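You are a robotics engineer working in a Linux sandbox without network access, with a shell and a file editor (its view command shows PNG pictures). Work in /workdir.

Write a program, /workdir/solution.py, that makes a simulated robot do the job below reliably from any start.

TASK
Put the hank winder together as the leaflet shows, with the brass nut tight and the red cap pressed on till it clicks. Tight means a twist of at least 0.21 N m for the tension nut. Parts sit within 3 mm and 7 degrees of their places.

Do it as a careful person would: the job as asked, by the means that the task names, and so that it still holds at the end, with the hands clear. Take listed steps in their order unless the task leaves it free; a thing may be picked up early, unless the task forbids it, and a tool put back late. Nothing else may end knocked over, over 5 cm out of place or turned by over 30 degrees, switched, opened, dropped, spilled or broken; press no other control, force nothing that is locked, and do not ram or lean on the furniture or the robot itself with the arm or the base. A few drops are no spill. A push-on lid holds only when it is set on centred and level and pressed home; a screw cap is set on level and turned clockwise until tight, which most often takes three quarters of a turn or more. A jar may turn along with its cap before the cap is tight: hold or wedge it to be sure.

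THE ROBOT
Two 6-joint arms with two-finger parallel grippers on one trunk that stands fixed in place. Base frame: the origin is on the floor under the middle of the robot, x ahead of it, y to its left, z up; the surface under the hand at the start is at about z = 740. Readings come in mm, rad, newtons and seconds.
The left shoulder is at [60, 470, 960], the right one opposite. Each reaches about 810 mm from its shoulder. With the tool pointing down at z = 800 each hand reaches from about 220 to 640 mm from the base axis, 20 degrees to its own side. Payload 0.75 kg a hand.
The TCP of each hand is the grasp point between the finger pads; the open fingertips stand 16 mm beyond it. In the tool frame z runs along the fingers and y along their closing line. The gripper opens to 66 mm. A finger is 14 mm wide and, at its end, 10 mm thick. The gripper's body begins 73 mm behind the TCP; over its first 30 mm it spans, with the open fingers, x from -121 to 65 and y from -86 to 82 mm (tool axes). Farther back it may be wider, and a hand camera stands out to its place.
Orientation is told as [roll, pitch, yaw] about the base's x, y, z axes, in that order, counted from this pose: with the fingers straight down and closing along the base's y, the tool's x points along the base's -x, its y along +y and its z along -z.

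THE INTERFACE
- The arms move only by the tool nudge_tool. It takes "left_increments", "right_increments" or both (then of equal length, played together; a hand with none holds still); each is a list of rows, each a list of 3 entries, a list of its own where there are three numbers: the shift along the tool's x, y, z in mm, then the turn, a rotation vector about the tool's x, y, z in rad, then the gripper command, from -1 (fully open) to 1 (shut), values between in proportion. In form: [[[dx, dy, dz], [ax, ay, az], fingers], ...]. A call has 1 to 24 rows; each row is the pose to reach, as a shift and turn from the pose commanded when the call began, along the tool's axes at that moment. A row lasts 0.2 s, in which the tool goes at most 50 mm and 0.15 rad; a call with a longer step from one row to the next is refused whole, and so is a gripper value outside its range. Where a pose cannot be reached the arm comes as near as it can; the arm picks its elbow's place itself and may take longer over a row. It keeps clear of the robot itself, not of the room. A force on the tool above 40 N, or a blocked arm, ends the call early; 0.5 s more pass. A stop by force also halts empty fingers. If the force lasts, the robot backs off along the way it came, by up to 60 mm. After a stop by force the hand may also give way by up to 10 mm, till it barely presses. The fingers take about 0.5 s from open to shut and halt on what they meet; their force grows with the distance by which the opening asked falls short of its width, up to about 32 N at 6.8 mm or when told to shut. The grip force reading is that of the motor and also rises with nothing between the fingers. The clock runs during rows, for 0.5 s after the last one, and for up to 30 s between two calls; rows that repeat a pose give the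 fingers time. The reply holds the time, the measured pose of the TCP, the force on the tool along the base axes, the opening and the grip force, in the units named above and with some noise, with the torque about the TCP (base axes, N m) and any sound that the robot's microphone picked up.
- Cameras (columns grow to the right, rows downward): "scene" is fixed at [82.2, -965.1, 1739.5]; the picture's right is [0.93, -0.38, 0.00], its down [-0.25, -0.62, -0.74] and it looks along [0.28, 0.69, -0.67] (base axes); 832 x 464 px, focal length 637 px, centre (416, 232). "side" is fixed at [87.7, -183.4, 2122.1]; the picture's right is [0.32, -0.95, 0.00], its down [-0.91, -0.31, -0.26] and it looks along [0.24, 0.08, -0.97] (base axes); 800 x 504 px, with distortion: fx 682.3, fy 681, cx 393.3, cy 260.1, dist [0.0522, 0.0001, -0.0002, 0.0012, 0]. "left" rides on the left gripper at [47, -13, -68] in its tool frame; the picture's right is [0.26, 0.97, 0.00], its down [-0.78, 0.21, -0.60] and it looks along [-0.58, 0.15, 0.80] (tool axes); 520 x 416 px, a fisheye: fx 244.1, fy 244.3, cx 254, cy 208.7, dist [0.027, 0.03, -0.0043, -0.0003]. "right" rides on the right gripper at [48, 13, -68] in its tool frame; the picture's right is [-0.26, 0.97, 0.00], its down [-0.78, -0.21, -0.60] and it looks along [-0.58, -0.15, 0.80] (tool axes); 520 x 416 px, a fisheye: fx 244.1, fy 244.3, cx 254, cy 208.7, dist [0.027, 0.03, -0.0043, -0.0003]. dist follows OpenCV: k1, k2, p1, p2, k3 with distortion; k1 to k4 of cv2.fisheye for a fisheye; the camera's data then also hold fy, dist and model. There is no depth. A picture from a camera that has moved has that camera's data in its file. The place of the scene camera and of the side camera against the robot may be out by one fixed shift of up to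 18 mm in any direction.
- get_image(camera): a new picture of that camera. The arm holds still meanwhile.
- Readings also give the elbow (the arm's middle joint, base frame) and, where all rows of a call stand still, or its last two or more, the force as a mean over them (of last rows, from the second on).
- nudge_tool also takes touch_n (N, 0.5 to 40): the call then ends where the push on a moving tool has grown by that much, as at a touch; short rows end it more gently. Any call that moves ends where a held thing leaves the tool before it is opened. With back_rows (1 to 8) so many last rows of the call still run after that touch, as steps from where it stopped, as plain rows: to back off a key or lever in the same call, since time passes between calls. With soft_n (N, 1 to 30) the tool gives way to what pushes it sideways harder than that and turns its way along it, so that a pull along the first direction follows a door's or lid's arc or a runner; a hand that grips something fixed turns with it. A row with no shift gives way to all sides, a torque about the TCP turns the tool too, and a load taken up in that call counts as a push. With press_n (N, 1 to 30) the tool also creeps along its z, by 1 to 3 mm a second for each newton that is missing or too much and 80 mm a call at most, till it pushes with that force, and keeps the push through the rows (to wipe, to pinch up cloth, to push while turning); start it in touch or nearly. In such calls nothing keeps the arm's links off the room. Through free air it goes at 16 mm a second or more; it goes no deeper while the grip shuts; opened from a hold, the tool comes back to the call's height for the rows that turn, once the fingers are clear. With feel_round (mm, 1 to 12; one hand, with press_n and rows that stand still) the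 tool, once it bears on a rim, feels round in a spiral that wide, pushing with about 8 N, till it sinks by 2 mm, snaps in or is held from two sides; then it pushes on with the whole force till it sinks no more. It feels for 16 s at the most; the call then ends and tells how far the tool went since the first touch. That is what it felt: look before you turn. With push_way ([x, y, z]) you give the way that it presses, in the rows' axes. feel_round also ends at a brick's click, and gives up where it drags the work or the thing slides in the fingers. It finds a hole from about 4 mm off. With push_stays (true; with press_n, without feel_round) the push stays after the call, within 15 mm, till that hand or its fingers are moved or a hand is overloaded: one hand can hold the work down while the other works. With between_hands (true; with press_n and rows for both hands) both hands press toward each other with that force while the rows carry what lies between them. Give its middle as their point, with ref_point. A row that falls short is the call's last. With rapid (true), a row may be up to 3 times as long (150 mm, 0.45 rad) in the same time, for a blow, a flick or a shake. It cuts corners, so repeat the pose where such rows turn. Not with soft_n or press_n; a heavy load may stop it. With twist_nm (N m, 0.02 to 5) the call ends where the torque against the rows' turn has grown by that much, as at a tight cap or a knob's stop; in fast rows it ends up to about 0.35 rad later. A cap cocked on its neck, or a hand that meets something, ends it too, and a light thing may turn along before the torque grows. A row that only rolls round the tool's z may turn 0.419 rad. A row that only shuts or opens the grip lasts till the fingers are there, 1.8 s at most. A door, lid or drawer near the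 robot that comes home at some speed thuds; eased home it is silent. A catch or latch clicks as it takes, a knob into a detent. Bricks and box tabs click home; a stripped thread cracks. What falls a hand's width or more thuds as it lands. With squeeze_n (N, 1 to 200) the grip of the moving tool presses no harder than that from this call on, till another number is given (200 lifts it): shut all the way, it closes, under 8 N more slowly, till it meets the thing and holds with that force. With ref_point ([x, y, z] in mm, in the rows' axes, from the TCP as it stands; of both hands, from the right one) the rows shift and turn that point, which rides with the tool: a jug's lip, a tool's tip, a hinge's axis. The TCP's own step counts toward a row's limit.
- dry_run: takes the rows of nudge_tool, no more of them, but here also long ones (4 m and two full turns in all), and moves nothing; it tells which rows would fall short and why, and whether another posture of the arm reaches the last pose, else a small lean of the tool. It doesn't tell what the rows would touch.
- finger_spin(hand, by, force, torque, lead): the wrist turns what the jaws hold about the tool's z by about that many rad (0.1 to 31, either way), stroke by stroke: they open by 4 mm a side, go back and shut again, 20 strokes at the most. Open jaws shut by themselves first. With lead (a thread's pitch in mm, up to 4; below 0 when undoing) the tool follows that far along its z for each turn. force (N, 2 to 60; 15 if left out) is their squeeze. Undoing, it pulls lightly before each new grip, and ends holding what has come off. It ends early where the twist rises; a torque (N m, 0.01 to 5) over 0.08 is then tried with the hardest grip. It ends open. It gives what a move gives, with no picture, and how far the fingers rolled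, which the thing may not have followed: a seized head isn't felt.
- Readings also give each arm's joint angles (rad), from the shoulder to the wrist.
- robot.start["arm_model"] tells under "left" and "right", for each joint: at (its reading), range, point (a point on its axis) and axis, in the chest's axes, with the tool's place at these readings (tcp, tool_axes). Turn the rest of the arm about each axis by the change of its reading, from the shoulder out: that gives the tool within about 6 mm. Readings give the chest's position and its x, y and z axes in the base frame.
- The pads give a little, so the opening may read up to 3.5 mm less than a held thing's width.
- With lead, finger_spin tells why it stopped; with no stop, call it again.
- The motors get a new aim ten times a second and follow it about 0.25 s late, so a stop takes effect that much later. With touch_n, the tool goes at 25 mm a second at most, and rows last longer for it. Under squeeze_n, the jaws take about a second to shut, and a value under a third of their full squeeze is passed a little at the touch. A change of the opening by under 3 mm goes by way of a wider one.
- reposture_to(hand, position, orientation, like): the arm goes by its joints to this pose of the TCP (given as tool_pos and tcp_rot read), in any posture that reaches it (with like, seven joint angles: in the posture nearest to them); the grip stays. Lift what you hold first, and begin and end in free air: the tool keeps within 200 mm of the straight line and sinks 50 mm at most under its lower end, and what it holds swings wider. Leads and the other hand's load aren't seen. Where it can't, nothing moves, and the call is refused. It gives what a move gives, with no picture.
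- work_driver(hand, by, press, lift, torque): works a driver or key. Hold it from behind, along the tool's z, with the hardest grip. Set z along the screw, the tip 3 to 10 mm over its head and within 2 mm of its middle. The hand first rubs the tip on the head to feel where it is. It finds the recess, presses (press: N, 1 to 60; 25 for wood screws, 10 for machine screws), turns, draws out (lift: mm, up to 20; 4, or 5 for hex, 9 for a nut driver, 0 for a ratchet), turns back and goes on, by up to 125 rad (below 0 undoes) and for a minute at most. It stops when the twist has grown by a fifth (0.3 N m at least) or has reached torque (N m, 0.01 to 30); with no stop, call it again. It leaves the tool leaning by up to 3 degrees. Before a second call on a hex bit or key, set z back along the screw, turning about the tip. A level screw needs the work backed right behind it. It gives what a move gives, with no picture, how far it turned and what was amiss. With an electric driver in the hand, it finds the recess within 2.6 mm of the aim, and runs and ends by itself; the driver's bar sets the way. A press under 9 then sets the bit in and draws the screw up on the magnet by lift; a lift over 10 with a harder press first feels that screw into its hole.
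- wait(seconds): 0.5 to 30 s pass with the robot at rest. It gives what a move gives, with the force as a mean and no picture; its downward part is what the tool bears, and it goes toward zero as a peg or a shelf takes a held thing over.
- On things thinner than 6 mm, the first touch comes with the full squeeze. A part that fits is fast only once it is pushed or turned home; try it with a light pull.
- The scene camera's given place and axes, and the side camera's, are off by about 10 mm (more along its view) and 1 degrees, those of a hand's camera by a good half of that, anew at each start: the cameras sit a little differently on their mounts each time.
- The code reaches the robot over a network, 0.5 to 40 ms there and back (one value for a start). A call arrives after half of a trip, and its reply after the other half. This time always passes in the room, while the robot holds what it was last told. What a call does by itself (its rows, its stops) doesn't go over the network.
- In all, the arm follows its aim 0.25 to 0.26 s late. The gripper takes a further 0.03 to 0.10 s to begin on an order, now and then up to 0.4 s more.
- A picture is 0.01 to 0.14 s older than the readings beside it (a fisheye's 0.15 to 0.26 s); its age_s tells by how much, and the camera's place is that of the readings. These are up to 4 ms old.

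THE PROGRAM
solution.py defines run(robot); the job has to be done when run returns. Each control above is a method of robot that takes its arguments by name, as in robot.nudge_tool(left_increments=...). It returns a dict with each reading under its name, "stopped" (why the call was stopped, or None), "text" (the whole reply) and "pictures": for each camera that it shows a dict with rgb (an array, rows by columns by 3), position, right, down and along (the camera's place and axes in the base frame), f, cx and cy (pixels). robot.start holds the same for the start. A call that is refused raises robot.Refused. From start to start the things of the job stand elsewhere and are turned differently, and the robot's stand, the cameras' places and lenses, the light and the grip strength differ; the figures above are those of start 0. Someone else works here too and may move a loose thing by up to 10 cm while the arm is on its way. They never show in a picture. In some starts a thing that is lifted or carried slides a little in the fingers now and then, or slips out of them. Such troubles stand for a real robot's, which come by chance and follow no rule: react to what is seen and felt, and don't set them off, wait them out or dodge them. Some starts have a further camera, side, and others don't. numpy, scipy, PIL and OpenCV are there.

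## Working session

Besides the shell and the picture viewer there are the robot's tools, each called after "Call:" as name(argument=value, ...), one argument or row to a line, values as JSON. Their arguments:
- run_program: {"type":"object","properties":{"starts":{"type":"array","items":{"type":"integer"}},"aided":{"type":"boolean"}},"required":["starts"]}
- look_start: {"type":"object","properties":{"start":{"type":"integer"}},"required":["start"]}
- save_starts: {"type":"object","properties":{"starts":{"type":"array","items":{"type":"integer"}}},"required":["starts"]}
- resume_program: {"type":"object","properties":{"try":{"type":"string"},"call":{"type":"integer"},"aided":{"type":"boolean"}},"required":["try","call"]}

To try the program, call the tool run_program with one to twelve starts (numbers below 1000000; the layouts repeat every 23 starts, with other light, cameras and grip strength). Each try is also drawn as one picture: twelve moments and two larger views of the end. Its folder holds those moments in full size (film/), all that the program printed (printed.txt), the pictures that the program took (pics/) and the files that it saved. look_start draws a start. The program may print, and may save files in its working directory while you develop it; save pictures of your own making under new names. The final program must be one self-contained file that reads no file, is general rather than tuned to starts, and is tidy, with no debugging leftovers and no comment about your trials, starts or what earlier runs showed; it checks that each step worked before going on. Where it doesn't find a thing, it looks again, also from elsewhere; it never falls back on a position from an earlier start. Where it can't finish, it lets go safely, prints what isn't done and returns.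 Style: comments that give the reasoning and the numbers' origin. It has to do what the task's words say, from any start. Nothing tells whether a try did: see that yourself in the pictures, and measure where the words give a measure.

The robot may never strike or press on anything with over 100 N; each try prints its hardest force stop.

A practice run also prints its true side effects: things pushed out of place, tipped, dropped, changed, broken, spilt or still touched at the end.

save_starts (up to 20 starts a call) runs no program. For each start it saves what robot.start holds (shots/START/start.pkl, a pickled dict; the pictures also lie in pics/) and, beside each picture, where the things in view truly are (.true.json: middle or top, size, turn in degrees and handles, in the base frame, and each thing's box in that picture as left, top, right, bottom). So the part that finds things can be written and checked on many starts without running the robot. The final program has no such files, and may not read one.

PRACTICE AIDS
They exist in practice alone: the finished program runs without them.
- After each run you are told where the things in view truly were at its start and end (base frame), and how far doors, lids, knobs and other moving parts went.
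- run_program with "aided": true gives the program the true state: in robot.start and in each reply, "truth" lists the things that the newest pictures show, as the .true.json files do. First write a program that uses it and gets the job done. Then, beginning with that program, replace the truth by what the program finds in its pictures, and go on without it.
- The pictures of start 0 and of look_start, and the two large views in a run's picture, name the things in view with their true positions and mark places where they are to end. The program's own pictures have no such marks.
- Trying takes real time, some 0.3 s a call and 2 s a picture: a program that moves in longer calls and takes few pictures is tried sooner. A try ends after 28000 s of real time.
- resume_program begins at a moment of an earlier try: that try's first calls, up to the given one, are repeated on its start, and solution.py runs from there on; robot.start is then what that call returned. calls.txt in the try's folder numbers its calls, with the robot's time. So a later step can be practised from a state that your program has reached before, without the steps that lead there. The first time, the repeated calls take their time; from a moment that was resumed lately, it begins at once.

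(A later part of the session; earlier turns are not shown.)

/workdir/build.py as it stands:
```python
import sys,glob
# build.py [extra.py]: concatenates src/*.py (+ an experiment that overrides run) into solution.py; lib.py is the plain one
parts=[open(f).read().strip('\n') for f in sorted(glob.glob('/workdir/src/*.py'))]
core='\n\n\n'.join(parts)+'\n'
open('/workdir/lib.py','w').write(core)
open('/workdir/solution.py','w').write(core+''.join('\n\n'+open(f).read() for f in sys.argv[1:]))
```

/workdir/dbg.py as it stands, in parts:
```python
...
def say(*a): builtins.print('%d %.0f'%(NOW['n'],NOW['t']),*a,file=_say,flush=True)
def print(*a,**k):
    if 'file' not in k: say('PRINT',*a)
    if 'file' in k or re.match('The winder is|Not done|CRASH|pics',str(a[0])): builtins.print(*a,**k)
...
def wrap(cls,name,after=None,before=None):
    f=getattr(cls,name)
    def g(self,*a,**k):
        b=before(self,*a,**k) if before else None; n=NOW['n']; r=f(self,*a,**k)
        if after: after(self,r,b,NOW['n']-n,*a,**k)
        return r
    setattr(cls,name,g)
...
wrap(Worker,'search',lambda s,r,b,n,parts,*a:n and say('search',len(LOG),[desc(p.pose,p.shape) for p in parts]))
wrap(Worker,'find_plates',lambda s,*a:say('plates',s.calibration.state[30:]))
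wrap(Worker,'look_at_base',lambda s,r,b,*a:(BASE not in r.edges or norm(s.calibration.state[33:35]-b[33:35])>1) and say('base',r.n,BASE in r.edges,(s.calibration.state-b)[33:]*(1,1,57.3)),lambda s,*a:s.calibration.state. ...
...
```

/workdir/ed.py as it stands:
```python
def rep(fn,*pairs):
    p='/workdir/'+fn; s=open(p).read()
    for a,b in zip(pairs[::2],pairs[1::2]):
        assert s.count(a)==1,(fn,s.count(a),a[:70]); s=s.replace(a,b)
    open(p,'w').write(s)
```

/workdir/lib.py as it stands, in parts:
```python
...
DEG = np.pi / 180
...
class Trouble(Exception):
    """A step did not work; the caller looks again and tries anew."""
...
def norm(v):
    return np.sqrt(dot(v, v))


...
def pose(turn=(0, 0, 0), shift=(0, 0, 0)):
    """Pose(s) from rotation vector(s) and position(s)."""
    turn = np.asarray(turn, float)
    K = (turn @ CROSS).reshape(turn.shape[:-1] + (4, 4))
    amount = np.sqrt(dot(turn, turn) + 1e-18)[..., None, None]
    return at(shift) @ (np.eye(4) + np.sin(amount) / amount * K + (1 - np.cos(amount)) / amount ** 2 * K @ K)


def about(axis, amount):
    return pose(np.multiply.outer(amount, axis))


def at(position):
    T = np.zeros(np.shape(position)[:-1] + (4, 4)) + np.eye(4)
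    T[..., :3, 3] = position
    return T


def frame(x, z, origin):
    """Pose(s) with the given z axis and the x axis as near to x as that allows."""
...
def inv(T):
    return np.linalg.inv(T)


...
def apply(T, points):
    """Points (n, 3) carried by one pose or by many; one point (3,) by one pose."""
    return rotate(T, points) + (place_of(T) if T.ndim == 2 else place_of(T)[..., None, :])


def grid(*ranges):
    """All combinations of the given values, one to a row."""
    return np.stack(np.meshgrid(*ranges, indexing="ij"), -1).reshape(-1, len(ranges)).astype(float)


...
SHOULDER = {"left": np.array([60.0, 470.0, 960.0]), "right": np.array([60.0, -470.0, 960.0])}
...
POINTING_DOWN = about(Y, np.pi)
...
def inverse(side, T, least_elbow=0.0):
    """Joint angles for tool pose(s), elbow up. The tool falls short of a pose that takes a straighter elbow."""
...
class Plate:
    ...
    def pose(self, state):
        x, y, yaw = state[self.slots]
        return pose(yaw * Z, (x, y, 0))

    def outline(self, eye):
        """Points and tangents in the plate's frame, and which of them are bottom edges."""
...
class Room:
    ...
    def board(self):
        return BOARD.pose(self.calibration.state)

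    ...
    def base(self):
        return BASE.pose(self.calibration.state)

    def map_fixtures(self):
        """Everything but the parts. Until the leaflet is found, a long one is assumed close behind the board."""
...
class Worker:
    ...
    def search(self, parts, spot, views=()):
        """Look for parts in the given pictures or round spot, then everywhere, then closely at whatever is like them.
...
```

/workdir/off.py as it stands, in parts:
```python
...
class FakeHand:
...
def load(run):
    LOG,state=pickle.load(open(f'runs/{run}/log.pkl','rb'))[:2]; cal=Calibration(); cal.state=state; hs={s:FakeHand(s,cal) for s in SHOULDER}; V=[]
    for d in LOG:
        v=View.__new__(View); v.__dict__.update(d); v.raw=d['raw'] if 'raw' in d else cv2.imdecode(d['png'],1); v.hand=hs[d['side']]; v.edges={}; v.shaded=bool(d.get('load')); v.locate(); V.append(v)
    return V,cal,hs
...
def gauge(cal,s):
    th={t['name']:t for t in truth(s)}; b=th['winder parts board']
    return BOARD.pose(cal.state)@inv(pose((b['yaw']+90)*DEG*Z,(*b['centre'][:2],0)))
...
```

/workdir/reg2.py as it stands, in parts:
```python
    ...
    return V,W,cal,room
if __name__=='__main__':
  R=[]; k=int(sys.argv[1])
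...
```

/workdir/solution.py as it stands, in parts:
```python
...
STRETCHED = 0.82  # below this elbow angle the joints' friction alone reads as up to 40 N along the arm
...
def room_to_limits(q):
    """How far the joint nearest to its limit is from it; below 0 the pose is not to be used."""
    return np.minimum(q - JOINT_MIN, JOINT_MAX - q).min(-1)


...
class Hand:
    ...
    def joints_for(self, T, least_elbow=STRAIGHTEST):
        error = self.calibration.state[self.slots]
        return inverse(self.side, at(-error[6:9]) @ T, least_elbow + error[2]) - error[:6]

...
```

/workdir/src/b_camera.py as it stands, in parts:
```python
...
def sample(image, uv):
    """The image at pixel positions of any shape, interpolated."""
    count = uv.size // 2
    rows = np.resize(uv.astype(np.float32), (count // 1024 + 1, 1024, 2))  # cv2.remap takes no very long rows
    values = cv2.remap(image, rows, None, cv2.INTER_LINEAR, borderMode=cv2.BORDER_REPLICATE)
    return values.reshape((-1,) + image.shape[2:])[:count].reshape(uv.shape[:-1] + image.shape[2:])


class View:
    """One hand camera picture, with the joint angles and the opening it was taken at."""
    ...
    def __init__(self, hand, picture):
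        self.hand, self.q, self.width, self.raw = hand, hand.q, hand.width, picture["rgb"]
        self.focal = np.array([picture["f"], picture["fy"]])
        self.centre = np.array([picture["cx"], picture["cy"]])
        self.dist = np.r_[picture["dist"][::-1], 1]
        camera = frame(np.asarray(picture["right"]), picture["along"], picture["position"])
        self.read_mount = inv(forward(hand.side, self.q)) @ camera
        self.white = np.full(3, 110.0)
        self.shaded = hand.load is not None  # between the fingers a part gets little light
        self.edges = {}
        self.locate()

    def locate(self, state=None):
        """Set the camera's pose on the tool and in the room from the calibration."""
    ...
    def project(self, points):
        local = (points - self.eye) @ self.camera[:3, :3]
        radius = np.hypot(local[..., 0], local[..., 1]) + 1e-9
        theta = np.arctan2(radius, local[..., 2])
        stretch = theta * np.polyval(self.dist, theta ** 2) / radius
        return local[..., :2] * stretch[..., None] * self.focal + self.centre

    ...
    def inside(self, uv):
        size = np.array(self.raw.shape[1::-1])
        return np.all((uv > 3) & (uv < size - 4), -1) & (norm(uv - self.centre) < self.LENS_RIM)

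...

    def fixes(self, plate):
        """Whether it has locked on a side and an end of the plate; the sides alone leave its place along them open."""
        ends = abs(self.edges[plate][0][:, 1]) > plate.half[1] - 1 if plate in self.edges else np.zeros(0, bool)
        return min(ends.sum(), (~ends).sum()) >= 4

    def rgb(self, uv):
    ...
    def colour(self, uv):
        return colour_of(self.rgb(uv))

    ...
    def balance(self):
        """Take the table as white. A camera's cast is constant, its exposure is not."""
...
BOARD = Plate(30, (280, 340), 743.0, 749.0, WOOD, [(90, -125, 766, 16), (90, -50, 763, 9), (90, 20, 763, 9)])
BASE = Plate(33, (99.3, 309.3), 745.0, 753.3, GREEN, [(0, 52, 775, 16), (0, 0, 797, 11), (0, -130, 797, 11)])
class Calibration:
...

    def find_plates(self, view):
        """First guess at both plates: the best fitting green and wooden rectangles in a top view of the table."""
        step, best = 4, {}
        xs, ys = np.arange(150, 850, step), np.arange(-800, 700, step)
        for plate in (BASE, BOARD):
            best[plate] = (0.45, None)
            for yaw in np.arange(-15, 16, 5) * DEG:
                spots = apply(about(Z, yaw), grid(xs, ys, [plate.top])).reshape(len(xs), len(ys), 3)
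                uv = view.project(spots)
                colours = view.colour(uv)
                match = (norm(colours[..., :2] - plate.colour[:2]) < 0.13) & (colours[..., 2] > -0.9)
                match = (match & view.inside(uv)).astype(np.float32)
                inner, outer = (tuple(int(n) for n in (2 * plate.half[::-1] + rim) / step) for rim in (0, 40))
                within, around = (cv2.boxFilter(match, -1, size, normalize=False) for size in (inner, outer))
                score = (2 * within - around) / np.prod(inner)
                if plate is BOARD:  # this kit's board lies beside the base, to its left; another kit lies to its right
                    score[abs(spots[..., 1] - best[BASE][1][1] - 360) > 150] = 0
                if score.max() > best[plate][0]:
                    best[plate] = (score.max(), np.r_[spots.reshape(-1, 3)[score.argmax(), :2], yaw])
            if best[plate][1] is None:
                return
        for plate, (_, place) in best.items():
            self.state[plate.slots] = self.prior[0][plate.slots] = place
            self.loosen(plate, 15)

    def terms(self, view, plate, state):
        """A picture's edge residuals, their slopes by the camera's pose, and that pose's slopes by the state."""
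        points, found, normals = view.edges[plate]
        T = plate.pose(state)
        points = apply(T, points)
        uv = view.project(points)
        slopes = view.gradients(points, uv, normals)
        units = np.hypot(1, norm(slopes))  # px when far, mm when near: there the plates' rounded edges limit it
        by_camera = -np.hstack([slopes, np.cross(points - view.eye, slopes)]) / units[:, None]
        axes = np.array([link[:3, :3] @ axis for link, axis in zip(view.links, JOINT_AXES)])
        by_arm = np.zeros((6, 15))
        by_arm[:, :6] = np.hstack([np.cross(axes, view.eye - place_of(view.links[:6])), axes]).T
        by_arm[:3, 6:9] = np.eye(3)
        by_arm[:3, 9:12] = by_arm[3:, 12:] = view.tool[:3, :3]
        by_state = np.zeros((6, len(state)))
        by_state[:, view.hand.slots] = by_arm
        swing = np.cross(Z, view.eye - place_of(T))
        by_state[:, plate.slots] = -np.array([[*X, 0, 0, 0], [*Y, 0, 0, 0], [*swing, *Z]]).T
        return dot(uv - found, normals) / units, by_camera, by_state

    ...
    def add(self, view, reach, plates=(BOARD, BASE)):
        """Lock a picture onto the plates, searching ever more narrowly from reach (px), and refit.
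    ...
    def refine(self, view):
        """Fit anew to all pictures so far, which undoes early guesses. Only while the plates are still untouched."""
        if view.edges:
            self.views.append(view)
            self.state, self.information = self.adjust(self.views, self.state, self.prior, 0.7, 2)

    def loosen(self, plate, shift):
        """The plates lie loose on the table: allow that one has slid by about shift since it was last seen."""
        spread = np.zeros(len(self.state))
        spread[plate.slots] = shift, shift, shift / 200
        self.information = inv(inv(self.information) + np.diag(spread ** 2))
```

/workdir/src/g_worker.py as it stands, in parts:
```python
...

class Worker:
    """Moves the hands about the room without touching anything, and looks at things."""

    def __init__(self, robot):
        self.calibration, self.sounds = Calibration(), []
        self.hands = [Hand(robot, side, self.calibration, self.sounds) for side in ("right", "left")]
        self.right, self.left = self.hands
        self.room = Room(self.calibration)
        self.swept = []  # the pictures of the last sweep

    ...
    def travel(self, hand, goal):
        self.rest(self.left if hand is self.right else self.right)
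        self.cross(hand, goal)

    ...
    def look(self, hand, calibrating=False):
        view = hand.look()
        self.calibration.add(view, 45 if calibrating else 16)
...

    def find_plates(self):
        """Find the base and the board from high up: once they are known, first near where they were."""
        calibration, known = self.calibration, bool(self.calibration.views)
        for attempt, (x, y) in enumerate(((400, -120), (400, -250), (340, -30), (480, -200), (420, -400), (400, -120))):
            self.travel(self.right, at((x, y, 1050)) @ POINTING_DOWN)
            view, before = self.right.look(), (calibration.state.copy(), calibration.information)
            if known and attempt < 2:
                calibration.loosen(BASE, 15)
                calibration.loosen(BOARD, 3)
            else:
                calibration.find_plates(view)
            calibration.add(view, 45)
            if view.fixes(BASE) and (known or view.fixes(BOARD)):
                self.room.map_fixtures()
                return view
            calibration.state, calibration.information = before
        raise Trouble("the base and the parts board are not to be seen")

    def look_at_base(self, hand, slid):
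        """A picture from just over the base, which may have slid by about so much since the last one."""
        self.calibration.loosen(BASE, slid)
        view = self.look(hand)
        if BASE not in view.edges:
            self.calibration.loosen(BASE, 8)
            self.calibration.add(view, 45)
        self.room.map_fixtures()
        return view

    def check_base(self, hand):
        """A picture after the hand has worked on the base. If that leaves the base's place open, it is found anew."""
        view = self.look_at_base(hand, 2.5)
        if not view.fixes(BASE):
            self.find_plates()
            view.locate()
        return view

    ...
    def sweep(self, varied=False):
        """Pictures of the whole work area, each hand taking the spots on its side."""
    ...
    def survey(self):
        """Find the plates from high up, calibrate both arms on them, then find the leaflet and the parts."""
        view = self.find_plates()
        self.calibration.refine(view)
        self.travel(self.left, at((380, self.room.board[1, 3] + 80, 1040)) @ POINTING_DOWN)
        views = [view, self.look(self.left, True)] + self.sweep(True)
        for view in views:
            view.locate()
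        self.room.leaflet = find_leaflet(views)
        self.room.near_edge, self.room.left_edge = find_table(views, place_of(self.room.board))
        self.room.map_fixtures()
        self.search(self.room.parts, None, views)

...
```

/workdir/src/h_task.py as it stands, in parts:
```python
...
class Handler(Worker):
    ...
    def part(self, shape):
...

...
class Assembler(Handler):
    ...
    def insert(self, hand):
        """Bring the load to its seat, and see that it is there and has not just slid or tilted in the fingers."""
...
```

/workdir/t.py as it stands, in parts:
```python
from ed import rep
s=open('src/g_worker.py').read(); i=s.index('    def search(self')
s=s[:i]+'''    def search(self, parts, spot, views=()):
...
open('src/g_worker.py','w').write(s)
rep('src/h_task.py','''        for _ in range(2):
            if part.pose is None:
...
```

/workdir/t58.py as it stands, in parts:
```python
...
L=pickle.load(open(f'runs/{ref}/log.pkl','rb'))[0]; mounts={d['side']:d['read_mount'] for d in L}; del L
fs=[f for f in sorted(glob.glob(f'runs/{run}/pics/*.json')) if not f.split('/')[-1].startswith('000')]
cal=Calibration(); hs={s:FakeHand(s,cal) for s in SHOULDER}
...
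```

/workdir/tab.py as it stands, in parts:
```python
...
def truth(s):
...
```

```bash
cd /workdir && cat > e60.py <<'EOF'
from ed import rep
s=open('src/b_camera.py').read()
a=s.index('    def find_plates(self, view):'); b=s.index('    def terms(self')
s=s[:a]+'''    def guess(self, plate, view):
        """First guess at a plate's place: the best fitting rectangle of its colour in a top view of the table."""
        step, best = 4, (0.45, None)
        xs, ys = np.arange(150, 850, step), np.arange(-800, 700, step)
        inner, outer = (tuple(int(n) for n in (2 * plate.half[::-1] + rim) / step) for rim in (0, 40))
        for yaw in np.arange(-15, 16, 5) * DEG:
            spots = apply(about(Z, yaw), grid(xs, ys, [plate.top])).reshape(len(xs), len(ys), 3)
            uv = view.project(spots)
            colours = view.colour(uv)
            match = (norm(colours[..., :2] - plate.colour[:2]) < 0.13) & (colours[..., 2] > -0.9)
            match = (match & view.inside(uv)).astype(np.float32)
            within, around = (cv2.boxFilter(match, -1, size, normalize=False) for size in (inner, outer))
            score = (2 * within - around) / np.prod(inner)
            if plate is BOARD:  # this kit's board lies to the left of the base; another kit lies to its right
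                score[spots[..., 1] < self.state[BASE.slots][1]] = 0
            if score.max() > best[0]:
                best = score.max(), np.r_[spots.reshape(-1, 3)[score.argmax(), :2], yaw]
        if best[1] is not None:
            self.state[plate.slots] = self.prior[0][plate.slots] = best[1]
            self.loosen(plate, 15)

'''+s[b:]
open('src/b_camera.py','w').write(s)
rep('src/b_camera.py','''    def fixes(self, plate):
        """Whether it has locked on a side and an end of the plate; the sides alone leave its place along them open."""
        ends = abs(self.edges[plate][0][:, 1]) > plate.half[1] - 1 if plate in self.edges else np.zeros(0, bool)
        return min(ends.sum(), (~ends).sum()) >= 4
''','''    def locks(self, plate):
        """Which edges of the plate it has locked on, as two rows of a side and an end."""
        points = self.edges[plate][0][:, :2] if plate in self.edges else np.zeros((0, 2))
        return np.array([(sign * points > plate.half - 1).sum(0) >= 4 for sign in (1, -1)])

    def fixes(self, plate):
        """Whether it has locked on a side and an end of the plate; the sides alone leave its place along them open."""
        return self.locks(plate).any(0).all()
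''')
s=open('src/g_worker.py').read()
a=s.index('    def find_plates(self):'); b=s.index('    def look_at_base(')
s=s[:a]+'''    def find_base(self):
        """Find the base from high up: once it is known, first near where it was."""
        calibration, known = self.calibration, bool(self.calibration.views)
        for attempt, (x, y) in enumerate(((400, -120), (400, -250), (340, -30), (480, -200), (420, -400), (400, -120))):
            self.travel(self.right, at((x, y, 1050)) @ POINTING_DOWN)
            view, before = self.right.look(), (calibration.state.copy(), calibration.information)
            if known and attempt < 2:
                calibration.loosen(BASE, 15)
                calibration.loosen(BOARD, 3)
            else:
                calibration.guess(BASE, view)
            calibration.add(view, 45, (BOARD, BASE) if known else (BASE,))
            if view.fixes(BASE):
                if known:
                    self.room.map_fixtures()
                return view
            calibration.state, calibration.information = before
        raise Trouble("the base is not to be seen")

    def find_board(self):
        """Find the board from high up. All four edges have to lock, since a finger's outline may pass for one."""
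        calibration = self.calibration
        for x, beside in ((380, 440), (440, 440), (400, 380), (320, 420), (420, 500), (380, 300)):
            self.travel(self.left, at((x, self.room.base[1, 3] + beside, 1040)) @ POINTING_DOWN)
            view, before = self.left.look(), (calibration.state.copy(), calibration.information)
            calibration.guess(BOARD, view)
            calibration.add(view, 45, (BOARD,))
            if view.locks(BOARD).all():
                return view
            calibration.state, calibration.information = before
        raise Trouble("the parts board is not to be seen")

'''+s[b:]
open('src/g_worker.py','w').write(s)
rep('src/g_worker.py','''            self.find_plates()
''','''            self.find_base()
''','''        view = self.find_plates()
        self.calibration.refine(view)
        self.travel(self.left, at((380, self.room.board[1, 3] + 80, 1040)) @ POINTING_DOWN)
        views = [view, self.look(self.left, True)] + self.sweep(True)
''','''        views = [self.find_base(), self.find_board()]
        for view in views:  # each may show some of the other plate too, which ties the two arms together
            self.calibration.add(view, 45)
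            self.calibration.refine(view)
        self.room.map_fixtures()
        views += self.sweep(True)
''')
rep('src/h_task.py','''                    self.find_plates()
                    seen''','''                    self.find_base()
                    seen''','''                self.find_plates()
        raise Trouble(f"the {part.shape.name} could not be {'found' if part.pose is None else 'put on'}")
''','''                self.find_base()
        else:
            raise Trouble(f"the {part.shape.name} could not be put on")
        raise Trouble(f"the {part.shape.name} could not be found")
''')
rep('dbg.py',"wrap(Worker,'find_plates',","wrap(Worker,'find_board',lambda s,r,*a:say('board',r.n,s.calibration.state[30:]))\nwrap(Worker,'find_base',")
EOF
python e60.py && python build.py && cat > t60.py <<'EOF'
from off import *
import json,glob,os
mounts=None
def plain(run):
    global mounts
    if mounts is None:
        L=pickle.load(open('runs/031_start1049/log.pkl','rb'))[0]; mounts={d['side']:d['read_mount'] for d in L}
    cal=Calibration(); hs={s:FakeHand(s,cal) for s in SHOULDER}; V=[]
    for f in [f for f in sorted(glob.glob(f'runs/{run}/pics/*.json')) if not f.split('/')[-1].startswith('000') and 'true' not in f][:19]:
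        d=json.load(open(f)); h=hs[f[:-5].split('_')[-1]]; d['rgb']=cv2.imread(f[:-4]+'png')[...,::-1].copy()
        h.q=inverse(h.side,frame(np.asarray(d['right']),d['along'],d['position'])@inv(mounts[h.side])); h.width=66
        v=View(h,d); v.balance(); V.append(v)
    return V,cal
def dbg(run):
    LOG=pickle.load(open(f'runs/{run}/log.pkl','rb'))[0][:19]; cal=Calibration(); hs={s:FakeHand(s,cal) for s in SHOULDER}; V=[]
    for d in LOG:
        v=View.__new__(View); v.__dict__.update(d); v.raw=d['raw'] if 'raw' in d else cv2.imdecode(d['png'],1); v.hand=hs[d['side']]; v.edges={}; v.shaded=False; v.locate(); V.append(v)
    return V,cal
def cnt(v,p):
    P=v.edges[p][0][:,:2] if p in v.edges else np.zeros((0,2))
    return np.array([(s*P>p.half-1).sum(0) for s in(1,-1)]).ravel()
if __name__=='__main__':
  for run in sys.argv[2:]:
    run=run.split('/')[-1]; s=int(run.split('start')[1])%23
    try: V,cal=dbg(run) if os.path.exists(f'runs/{run}/log.pkl') else plain(run)
    except Exception as e: print(run,'skip',repr(e)[:50]); continue
    k=next(i for i,v in enumerate(V) if v.hand.side=='left')
    a,b=V[0],V[k]
    cal.guess(BASE,a); cal.add(a,45,(BASE,)); o=f'{run[4:]} L{s} k{k} base {cnt(a,BASE)}'
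    b.locate(); cal.guess(BOARD,b); g=cal.state[30:32].copy(); cal.add(b,45,(BOARD,)); o+=f' board {cnt(b,BOARD)}'+('' if b.locks(BOARD).all() and a.fixes(BASE) else ' !!!!')
    for v in(a,b): cal.add(v,45); cal.refine(v); o+=f' {cnt(v,BOARD).sum()}/{cnt(v,BASE).sum()}'
    g=cal.state[30:].copy(); n=0
    if int(sys.argv[1]):
        for v in V[k+1:]: v.locate(); cal.add(v,45); cal.refine(v); n+=not v.edges
    t=next(t for t in truth(s) if t['name']=='winder parts board')
    print(o,'first',(g[:2]-t['centre'][:2]).round(),'end',(cal.state[30:32]-t['centre'][:2]).round(),'rel',(cal.state[30:32]-cal.state[33:35]).round(),'unlocked',n,flush=True)
EOF
(python t60.py 1 runs/028_* > /tmp/a.txt &  python t60.py 1 runs/029_* > /tmp/b.txt; wait); cat /tmp/a.txt /tmp/b.txt
```

```text
start1012 L0 k1 base [51 16 51 16] board [25 46 56 29] 162/134 154/61 first [ 0. -8.] end [ 3. -1.] rel [ 11. 359.] unlocked 0
start1013 L1 k1 base [30 16 51 16] board [28 46 51 24] 108/112 150/66 first [ 0. -3.] end [ 1. -1.] rel [ 10. 360.] unlocked 0
start1014 L2 k1 base [47 16 51 16] board [31 44 43 24] 109/134 142/79 first [-3. -5.] end [ 4. -3.] rel [ 31. 367.] unlocked 0
start1015 L3 k1 base [51 16 51 16] board [34 40 51 31] 116/134 156/62 first [ 2. -1.] end [11. -1.] rel [ 15. 362.] unlocked 0
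start1016 L4 k1 base [51 16 51 16] board [24 46 56 33] 112/134 159/60 first [ 4. -1.] end [1. 1.] rel [  9. 360.] unlocked 0
start1017 L5 k1 base [51 14 51 16] board [33 46 52 32] 163/132 163/67 first [-1. -2.] end [ 6. -1.] rel [ 11. 360.] unlocked 0
start1018 L6 k1 base [30 16 51  7] board [25 46 56 17] 135/102 144/37 first [-6.  5.] end [-5.  1.] rel [  9. 360.] unlocked 0
start1019 L7 k1 base [29 16 51 16] board [28 29 56 23] 115/110 137/59 first [6. 6.] end [-3.  4.] rel [  7. 359.] unlocked 0
start1020 L8 k1 base [13 16 51 15] board [30 38 40 29] 132/90 143/51 first [-3. -1.] end [-7.  3.] rel [  9. 360.] unlocked 0
start1021 L9 k1 base [43 15 51 13] board [35 36 49 30] 47/124 150/80 first [-1. -5.] end [-2. -5.] rel [ 12. 360.] unlocked 0
start1022 L10 k1 base [51 16 51 16] board [18 46 20 36] 95/134 122/52 first [-2. -1.] end [-0.  1.] rel [ -7. 350.] unlocked 0
start1023 L11 k1 base [22 16 51 16] board [35 37 49 32] 143/98 152/56 first [6. 4.] end [3. 3.] rel [  9. 360.] unlocked 0
start1024 L12 k1 base [51 16 51 16] board [30 37 56 28] 130/134 148/71 first [ 2. -4.] end [4. 0.] rel [ 29. 357.] unlocked 0
start1025 L13 k1 base [51 16 51 16] board [34 32 54 25] 66/134 145/87 first [-1. -6.] end [ 0. -4.] rel [ 12. 360.] unlocked 0
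start1026 L14 k1 base [45 15 51 16] board [24 39 50 29] 30/126 142/69 first [-8. -9.] end [-2.  0.] rel [  8. 359.] unlocked 0
start1027 L15 k1 base [51 16 51 16] board [21 41 12 33] 90/134 107/62 first [3. 3.] end [ 2. -1.] rel [-16. 363.] unlocked 0
start1028 L16 k1 base [21 16 51  7] board [31 30 52 11] 129/95 124/29 first [-12.   8.] end [-1.  3.] rel [ 18. 350.] unlocked 0
start1029 L17 k1 base [51 16 51 16] board [30 24 24 32] 94/134 114/57 first [-4.  7.] end [-0.  2.] rel [ 10. 360.] unlocked 0
start1030 L18 k1 base [51 16 51 16] board [23 22 46 31] 109/134 120/50 first [0. 4.] end [-2.  2.] rel [  8. 359.] unlocked 0
start1031 L19 k1 base [51 16 51 16] board [36 40 21 33] 79/134 130/68 first [ 7. -7.] end [ 7. -1.] rel [ -8. 373.] unlocked 0
start1032 L20 k1 base [48 16 51 16] board [29 27 49 33] 112/134 134/72 first [ 1. -8.] end [ 4. -3.] rel [ 12. 359.] unlocked 0
start1033 L21 k1 base [35 16 51 16] board [29 32 50 30] 110/118 140/67 first [-1. -2.] end [ 1. -1.] rel [ 11. 359.] unlocked 0
start1034 L22 k1 base [46 16 51 16] board [31 38 48 33] 105/125 151/75 first [ 2. -2.] end [ 3. -5.] rel [ 14. 359.] unlocked 0
start1049 L14 k1 base [51 16 51 16] board [24 39 50 28] 32/134 142/71 first [-5. -7.] end [-3.  1.] rel [  8. 360.] unlocked 0
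```

```bash
cd /workdir && ls runs/*/log.pkl | cut -d/ -f2 | cut -c1-3 | uniq -c | tr '\n' ' '; R=$(ls runs/02[2-7]*/log.pkl runs/03*/log.pkl | cut -d/ -f2); (python t60.py 0 $(echo "$R" | awk 'NR%2') > /tmp/a.txt & python t60.py 0 $(echo "$R" | awk 'NR%2==0') > /tmp/b.txt; wait); cat /tmp/a.txt /tmp/b.txt | wc -l; grep -E '!!!!|skip| k[02-9]' /tmp/a.txt /tmp/b.txt; cat /tmp/a.txt /tmp/b.txt | python -c "
import sys,re,numpy as np
E=[];M=[]
for l in sys.stdin:
    m=re.search(r'board \[(.*?)\].*first \[(.*?)\]',l)
    if m: E.append([float(x) for x in m[2].split()]); M.append(min(int(x) for x in m[1].split()))
print(np.abs(E).max(0),sorted(M)[:10])"
```

```text
      1 005       1 007       2 008      11 009       1 010       1 011       1 012       1 013       2 014       2 015       9 016      11 017      12 018      12 019       1 020       1 021       1 022      12 023      12 024      12 025      12 026      12 027      12 031 73
/tmp/a.txt:start21 L21 k0 base [0 0 0 0] board [0 0 0 0] !!!! 0/0 0/0 first [-470.  -95.] end [-470.  -95.] rel [0. 0.] unlocked 0
/tmp/b.txt:start1049 L14 k3 base [51 16 51 16] board [25 39 50 28] 32/134 142/69 first [-7. -7.] end [-7. -7.] rel [ 20. 359.] unlocked 0
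[470.  95.] [0, 11, 11, 12, 16, 16, 16, 16, 17, 17]
```

```bash
cd /workdir && cat > t61.py <<'EOF'
from t60 import *
V,cal=plain('029_start1049'); a=V[0]
cal.guess(BASE,a); cal.guess(BOARD,a); print(cal.state[30:]); cal.add(a,45); print(cal.state[30:],cnt(a,BOARD))
im=cv2.resize(a.raw[...,::-1].copy(),None,fx=2,fy=2)
T=BOARD.pose(cal.state); P=BOARD.outline(apply(inv(T),a.eye))[0]
for u in a.project(apply(T,P)): cv2.circle(im,tuple(int(x) for x in 2*u),1,(255,255,0),-1)
for u in a.edges[BOARD][1]: cv2.circle(im,tuple(int(x) for x in 2*u),3,(255,0,255),-1)
cv2.imwrite('v/m.png',im[:500,450:])
EOF
python t61.py
```

```text
[ 394.81  167.52   -0.26  438.   -172.      0.  ]
[ 377.98  193.86   -0.05  443.79 -169.53   -0.03] [ 7  0  0 30]
```

View /workdir/v/m.png

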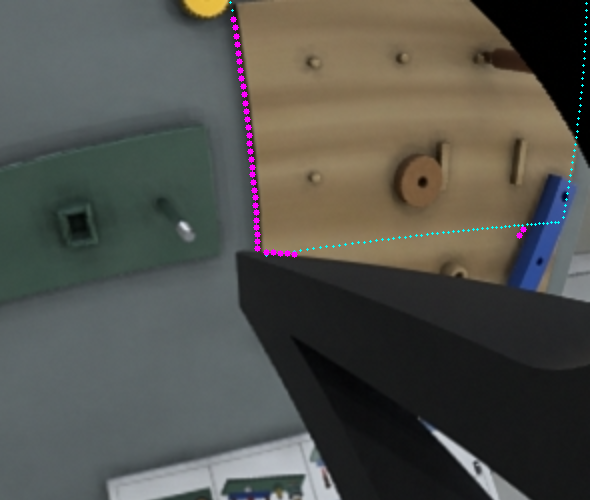

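```bash
cd /workdir && cat > e61.py <<'EOF'
from ed import rep
s=open('src/g_worker.py').read()
a=s.index('    def find_base(self):'); b=s.index('    def look_at_base(')
s=s[:a]+'''    def find_plate(self, plate, hand, spots):
        """Find a plate afresh from high up. All four edges have to lock, since a finger's outline may pass for one."""
        calibration = self.calibration
        for x, y in spots:
            self.travel(hand, at((x, y, LOOKOUT_HEIGHT)) @ POINTING_DOWN)
            view, before = hand.look(), (calibration.state.copy(), calibration.information)
            calibration.guess(plate, view)
            calibration.add(view, 45, (plate,))
            if view.locks(plate).all():
                return view
            calibration.state, calibration.information = before
        raise Trouble(f"the {'base' if plate is BASE else 'parts board'} is not to be seen")

    def follow_base(self):
        """Find the base again from high up, first near where it was."""
        calibration = self.calibration
        for x, y in BASE_LOOKOUTS[:2]:
            self.travel(self.right, at((x, y, LOOKOUT_HEIGHT)) @ POINTING_DOWN)
            view, before = self.right.look(), (calibration.state.copy(), calibration.information)
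            calibration.loosen(BASE, 15)
            calibration.loosen(BOARD, 3)
            calibration.add(view, 45)
            if view.fixes(BASE):
                break
            calibration.state, calibration.information = before
        else:
            self.find_plate(BASE, self.right, BASE_LOOKOUTS[::-1])
        self.room.map_fixtures()

'''+s[b:]
open('src/g_worker.py','w').write(s)
rep('src/g_worker.py','''            self.find_base()
''','''            self.follow_base()
''','''        views = [self.find_base(), self.find_board()]
''','''        views = [self.find_plate(BASE, self.right, BASE_LOOKOUTS)]
        views += [self.find_plate(BOARD, self.left, BOARD_LOOKOUTS + (0, self.room.base[1, 3]))]
''','''
class Worker:''','''
# From this height a hand camera takes in a whole plate. The spots for the board are counted sideways from the base.
LOOKOUT_HEIGHT = 1045
BASE_LOOKOUTS = np.array([(400, -120), (400, -250), (340, -30), (480, -200), (420, -400), (340, -180)])
BOARD_LOOKOUTS = np.array([(380, 440), (440, 440), (400, 380), (320, 420), (420, 500), (380, 300)])


class Worker:''')
rep('src/h_task.py','''                    self.find_base()
                    seen''','''                    self.follow_base()
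                    seen''','''                self.find_base()
        else''','''                self.follow_base()
        else''')
rep('dbg.py',"wrap(Worker,'find_board',lambda s,r,*a:say('board',r.n,s.calibration.state[30:]))\nwrap(Worker,'find_base',","wrap(Worker,'find_plate',lambda s,r,*a:say('plate',r.n,s.calibration.state[30:]))\nwrap(Worker,'follow_base',")
EOF
python e61.py && python build.py && awk 'length>120' solution.py; grep -n "find_base\|find_board\|find_plates" solution.py; cat /tmp/a.txt /tmp/b.txt | python -c "
import sys,re,numpy as np
M=[]
for l in sys.stdin:
    m=re.search(r'base \[(.*?)\]',l)
    if m: M.append((min(int(x) for x in m[1].split()),l.split()[1]))
print(sorted(M)[:12])"; python - <<'EOF'
import sys; sys.path.insert(0,'/workdir')
from off import *
cal=Calibration(); hs={s:FakeHand(s,cal) for s in SHOULDER}
for x,y in BASE_LOOKOUTS:
    q=hs['right'].joints_for(at((x,y,1045))@POINTING_DOWN); print(x,y,room_to_limits(q).round(2),q[2].round(2),end=' | ')
print(STRETCHED)
for by in(-370,-265,-160):
  for x,y in BOARD_LOOKOUTS+(0,by):
    q=hs['left'].joints_for(at((x,y,1045))@POINTING_DOWN); print(x,y,room_to_limits(q).round(2),q[2].round(2),end=' | ')
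  print()
EOF
```

```text
[(0, 'L21'), (5, 'L16'), (6, 'L16'), (7, 'L16'), (8, 'L6'), (8, 'L6'), (8, 'L6'), (9, 'L6'), (13, 'L9'), (14, 'L5'), (14, 'L9'), (15, 'L2')]
400 -120 0.33 0.93 | 400 -250 0.54 1.42 | 340 -30 -0.01 0.59 | 480 -200 0.24 0.84 | 420 -400 0.57 1.59 | 340 -180 0.54 1.43 | 0.82
380 70 0.11 0.71 | 440 70 -0.06 0.54 | 400 10 -0.06 0.54 | 320 50 0.29 0.89 | 420 130 0.28 0.88 | 380 -70 -0.06 0.54 | 
380 175 0.49 1.27 | 440 175 0.39 0.99 | 400 115 0.31 0.91 | 320 155 0.53 1.41 | 420 235 0.5 1.3 | 380 35 -0.06 0.54 | 
380 280 0.57 1.57 | 440 280 0.51 1.33 | 400 220 0.51 1.34 | 320 260 0.59 1.72 | 420 340 0.56 1.52 | 380 140 0.45 1.13 | 
```

```bash
cd /workdir && python - <<'EOF'
from ed import rep
rep('src/g_worker.py','(340, -30), (480','(340, -80), (480','[(380, 440), (440, 440), (400, 380), (320, 420), (420, 500), (380, 300)]','[(380, 440), (330, 430), (420, 500), (350, 520), (300, 390), (450, 470)]')
EOF
python build.py dbg.py && cp -r src bak/src_032 && python -c "import solution"; for s in $(seq 2000 2030); do echo -n "$s:$((s%23)) "; done
```

```text
2000:22 2001:0 2002:1 2003:2 2004:3 2005:4 2006:5 2007:6 2008:7 2009:8 2010:9 2011:10 2012:11 2013:12 2014:13 2015:14 2016:15 2017:16 2018:17 2019:18 2020:19 2021:20 2022:21 2023:22 2024:0 2025:1 2026:2 2027:3 2028:4 2029:5 2030:6 
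```

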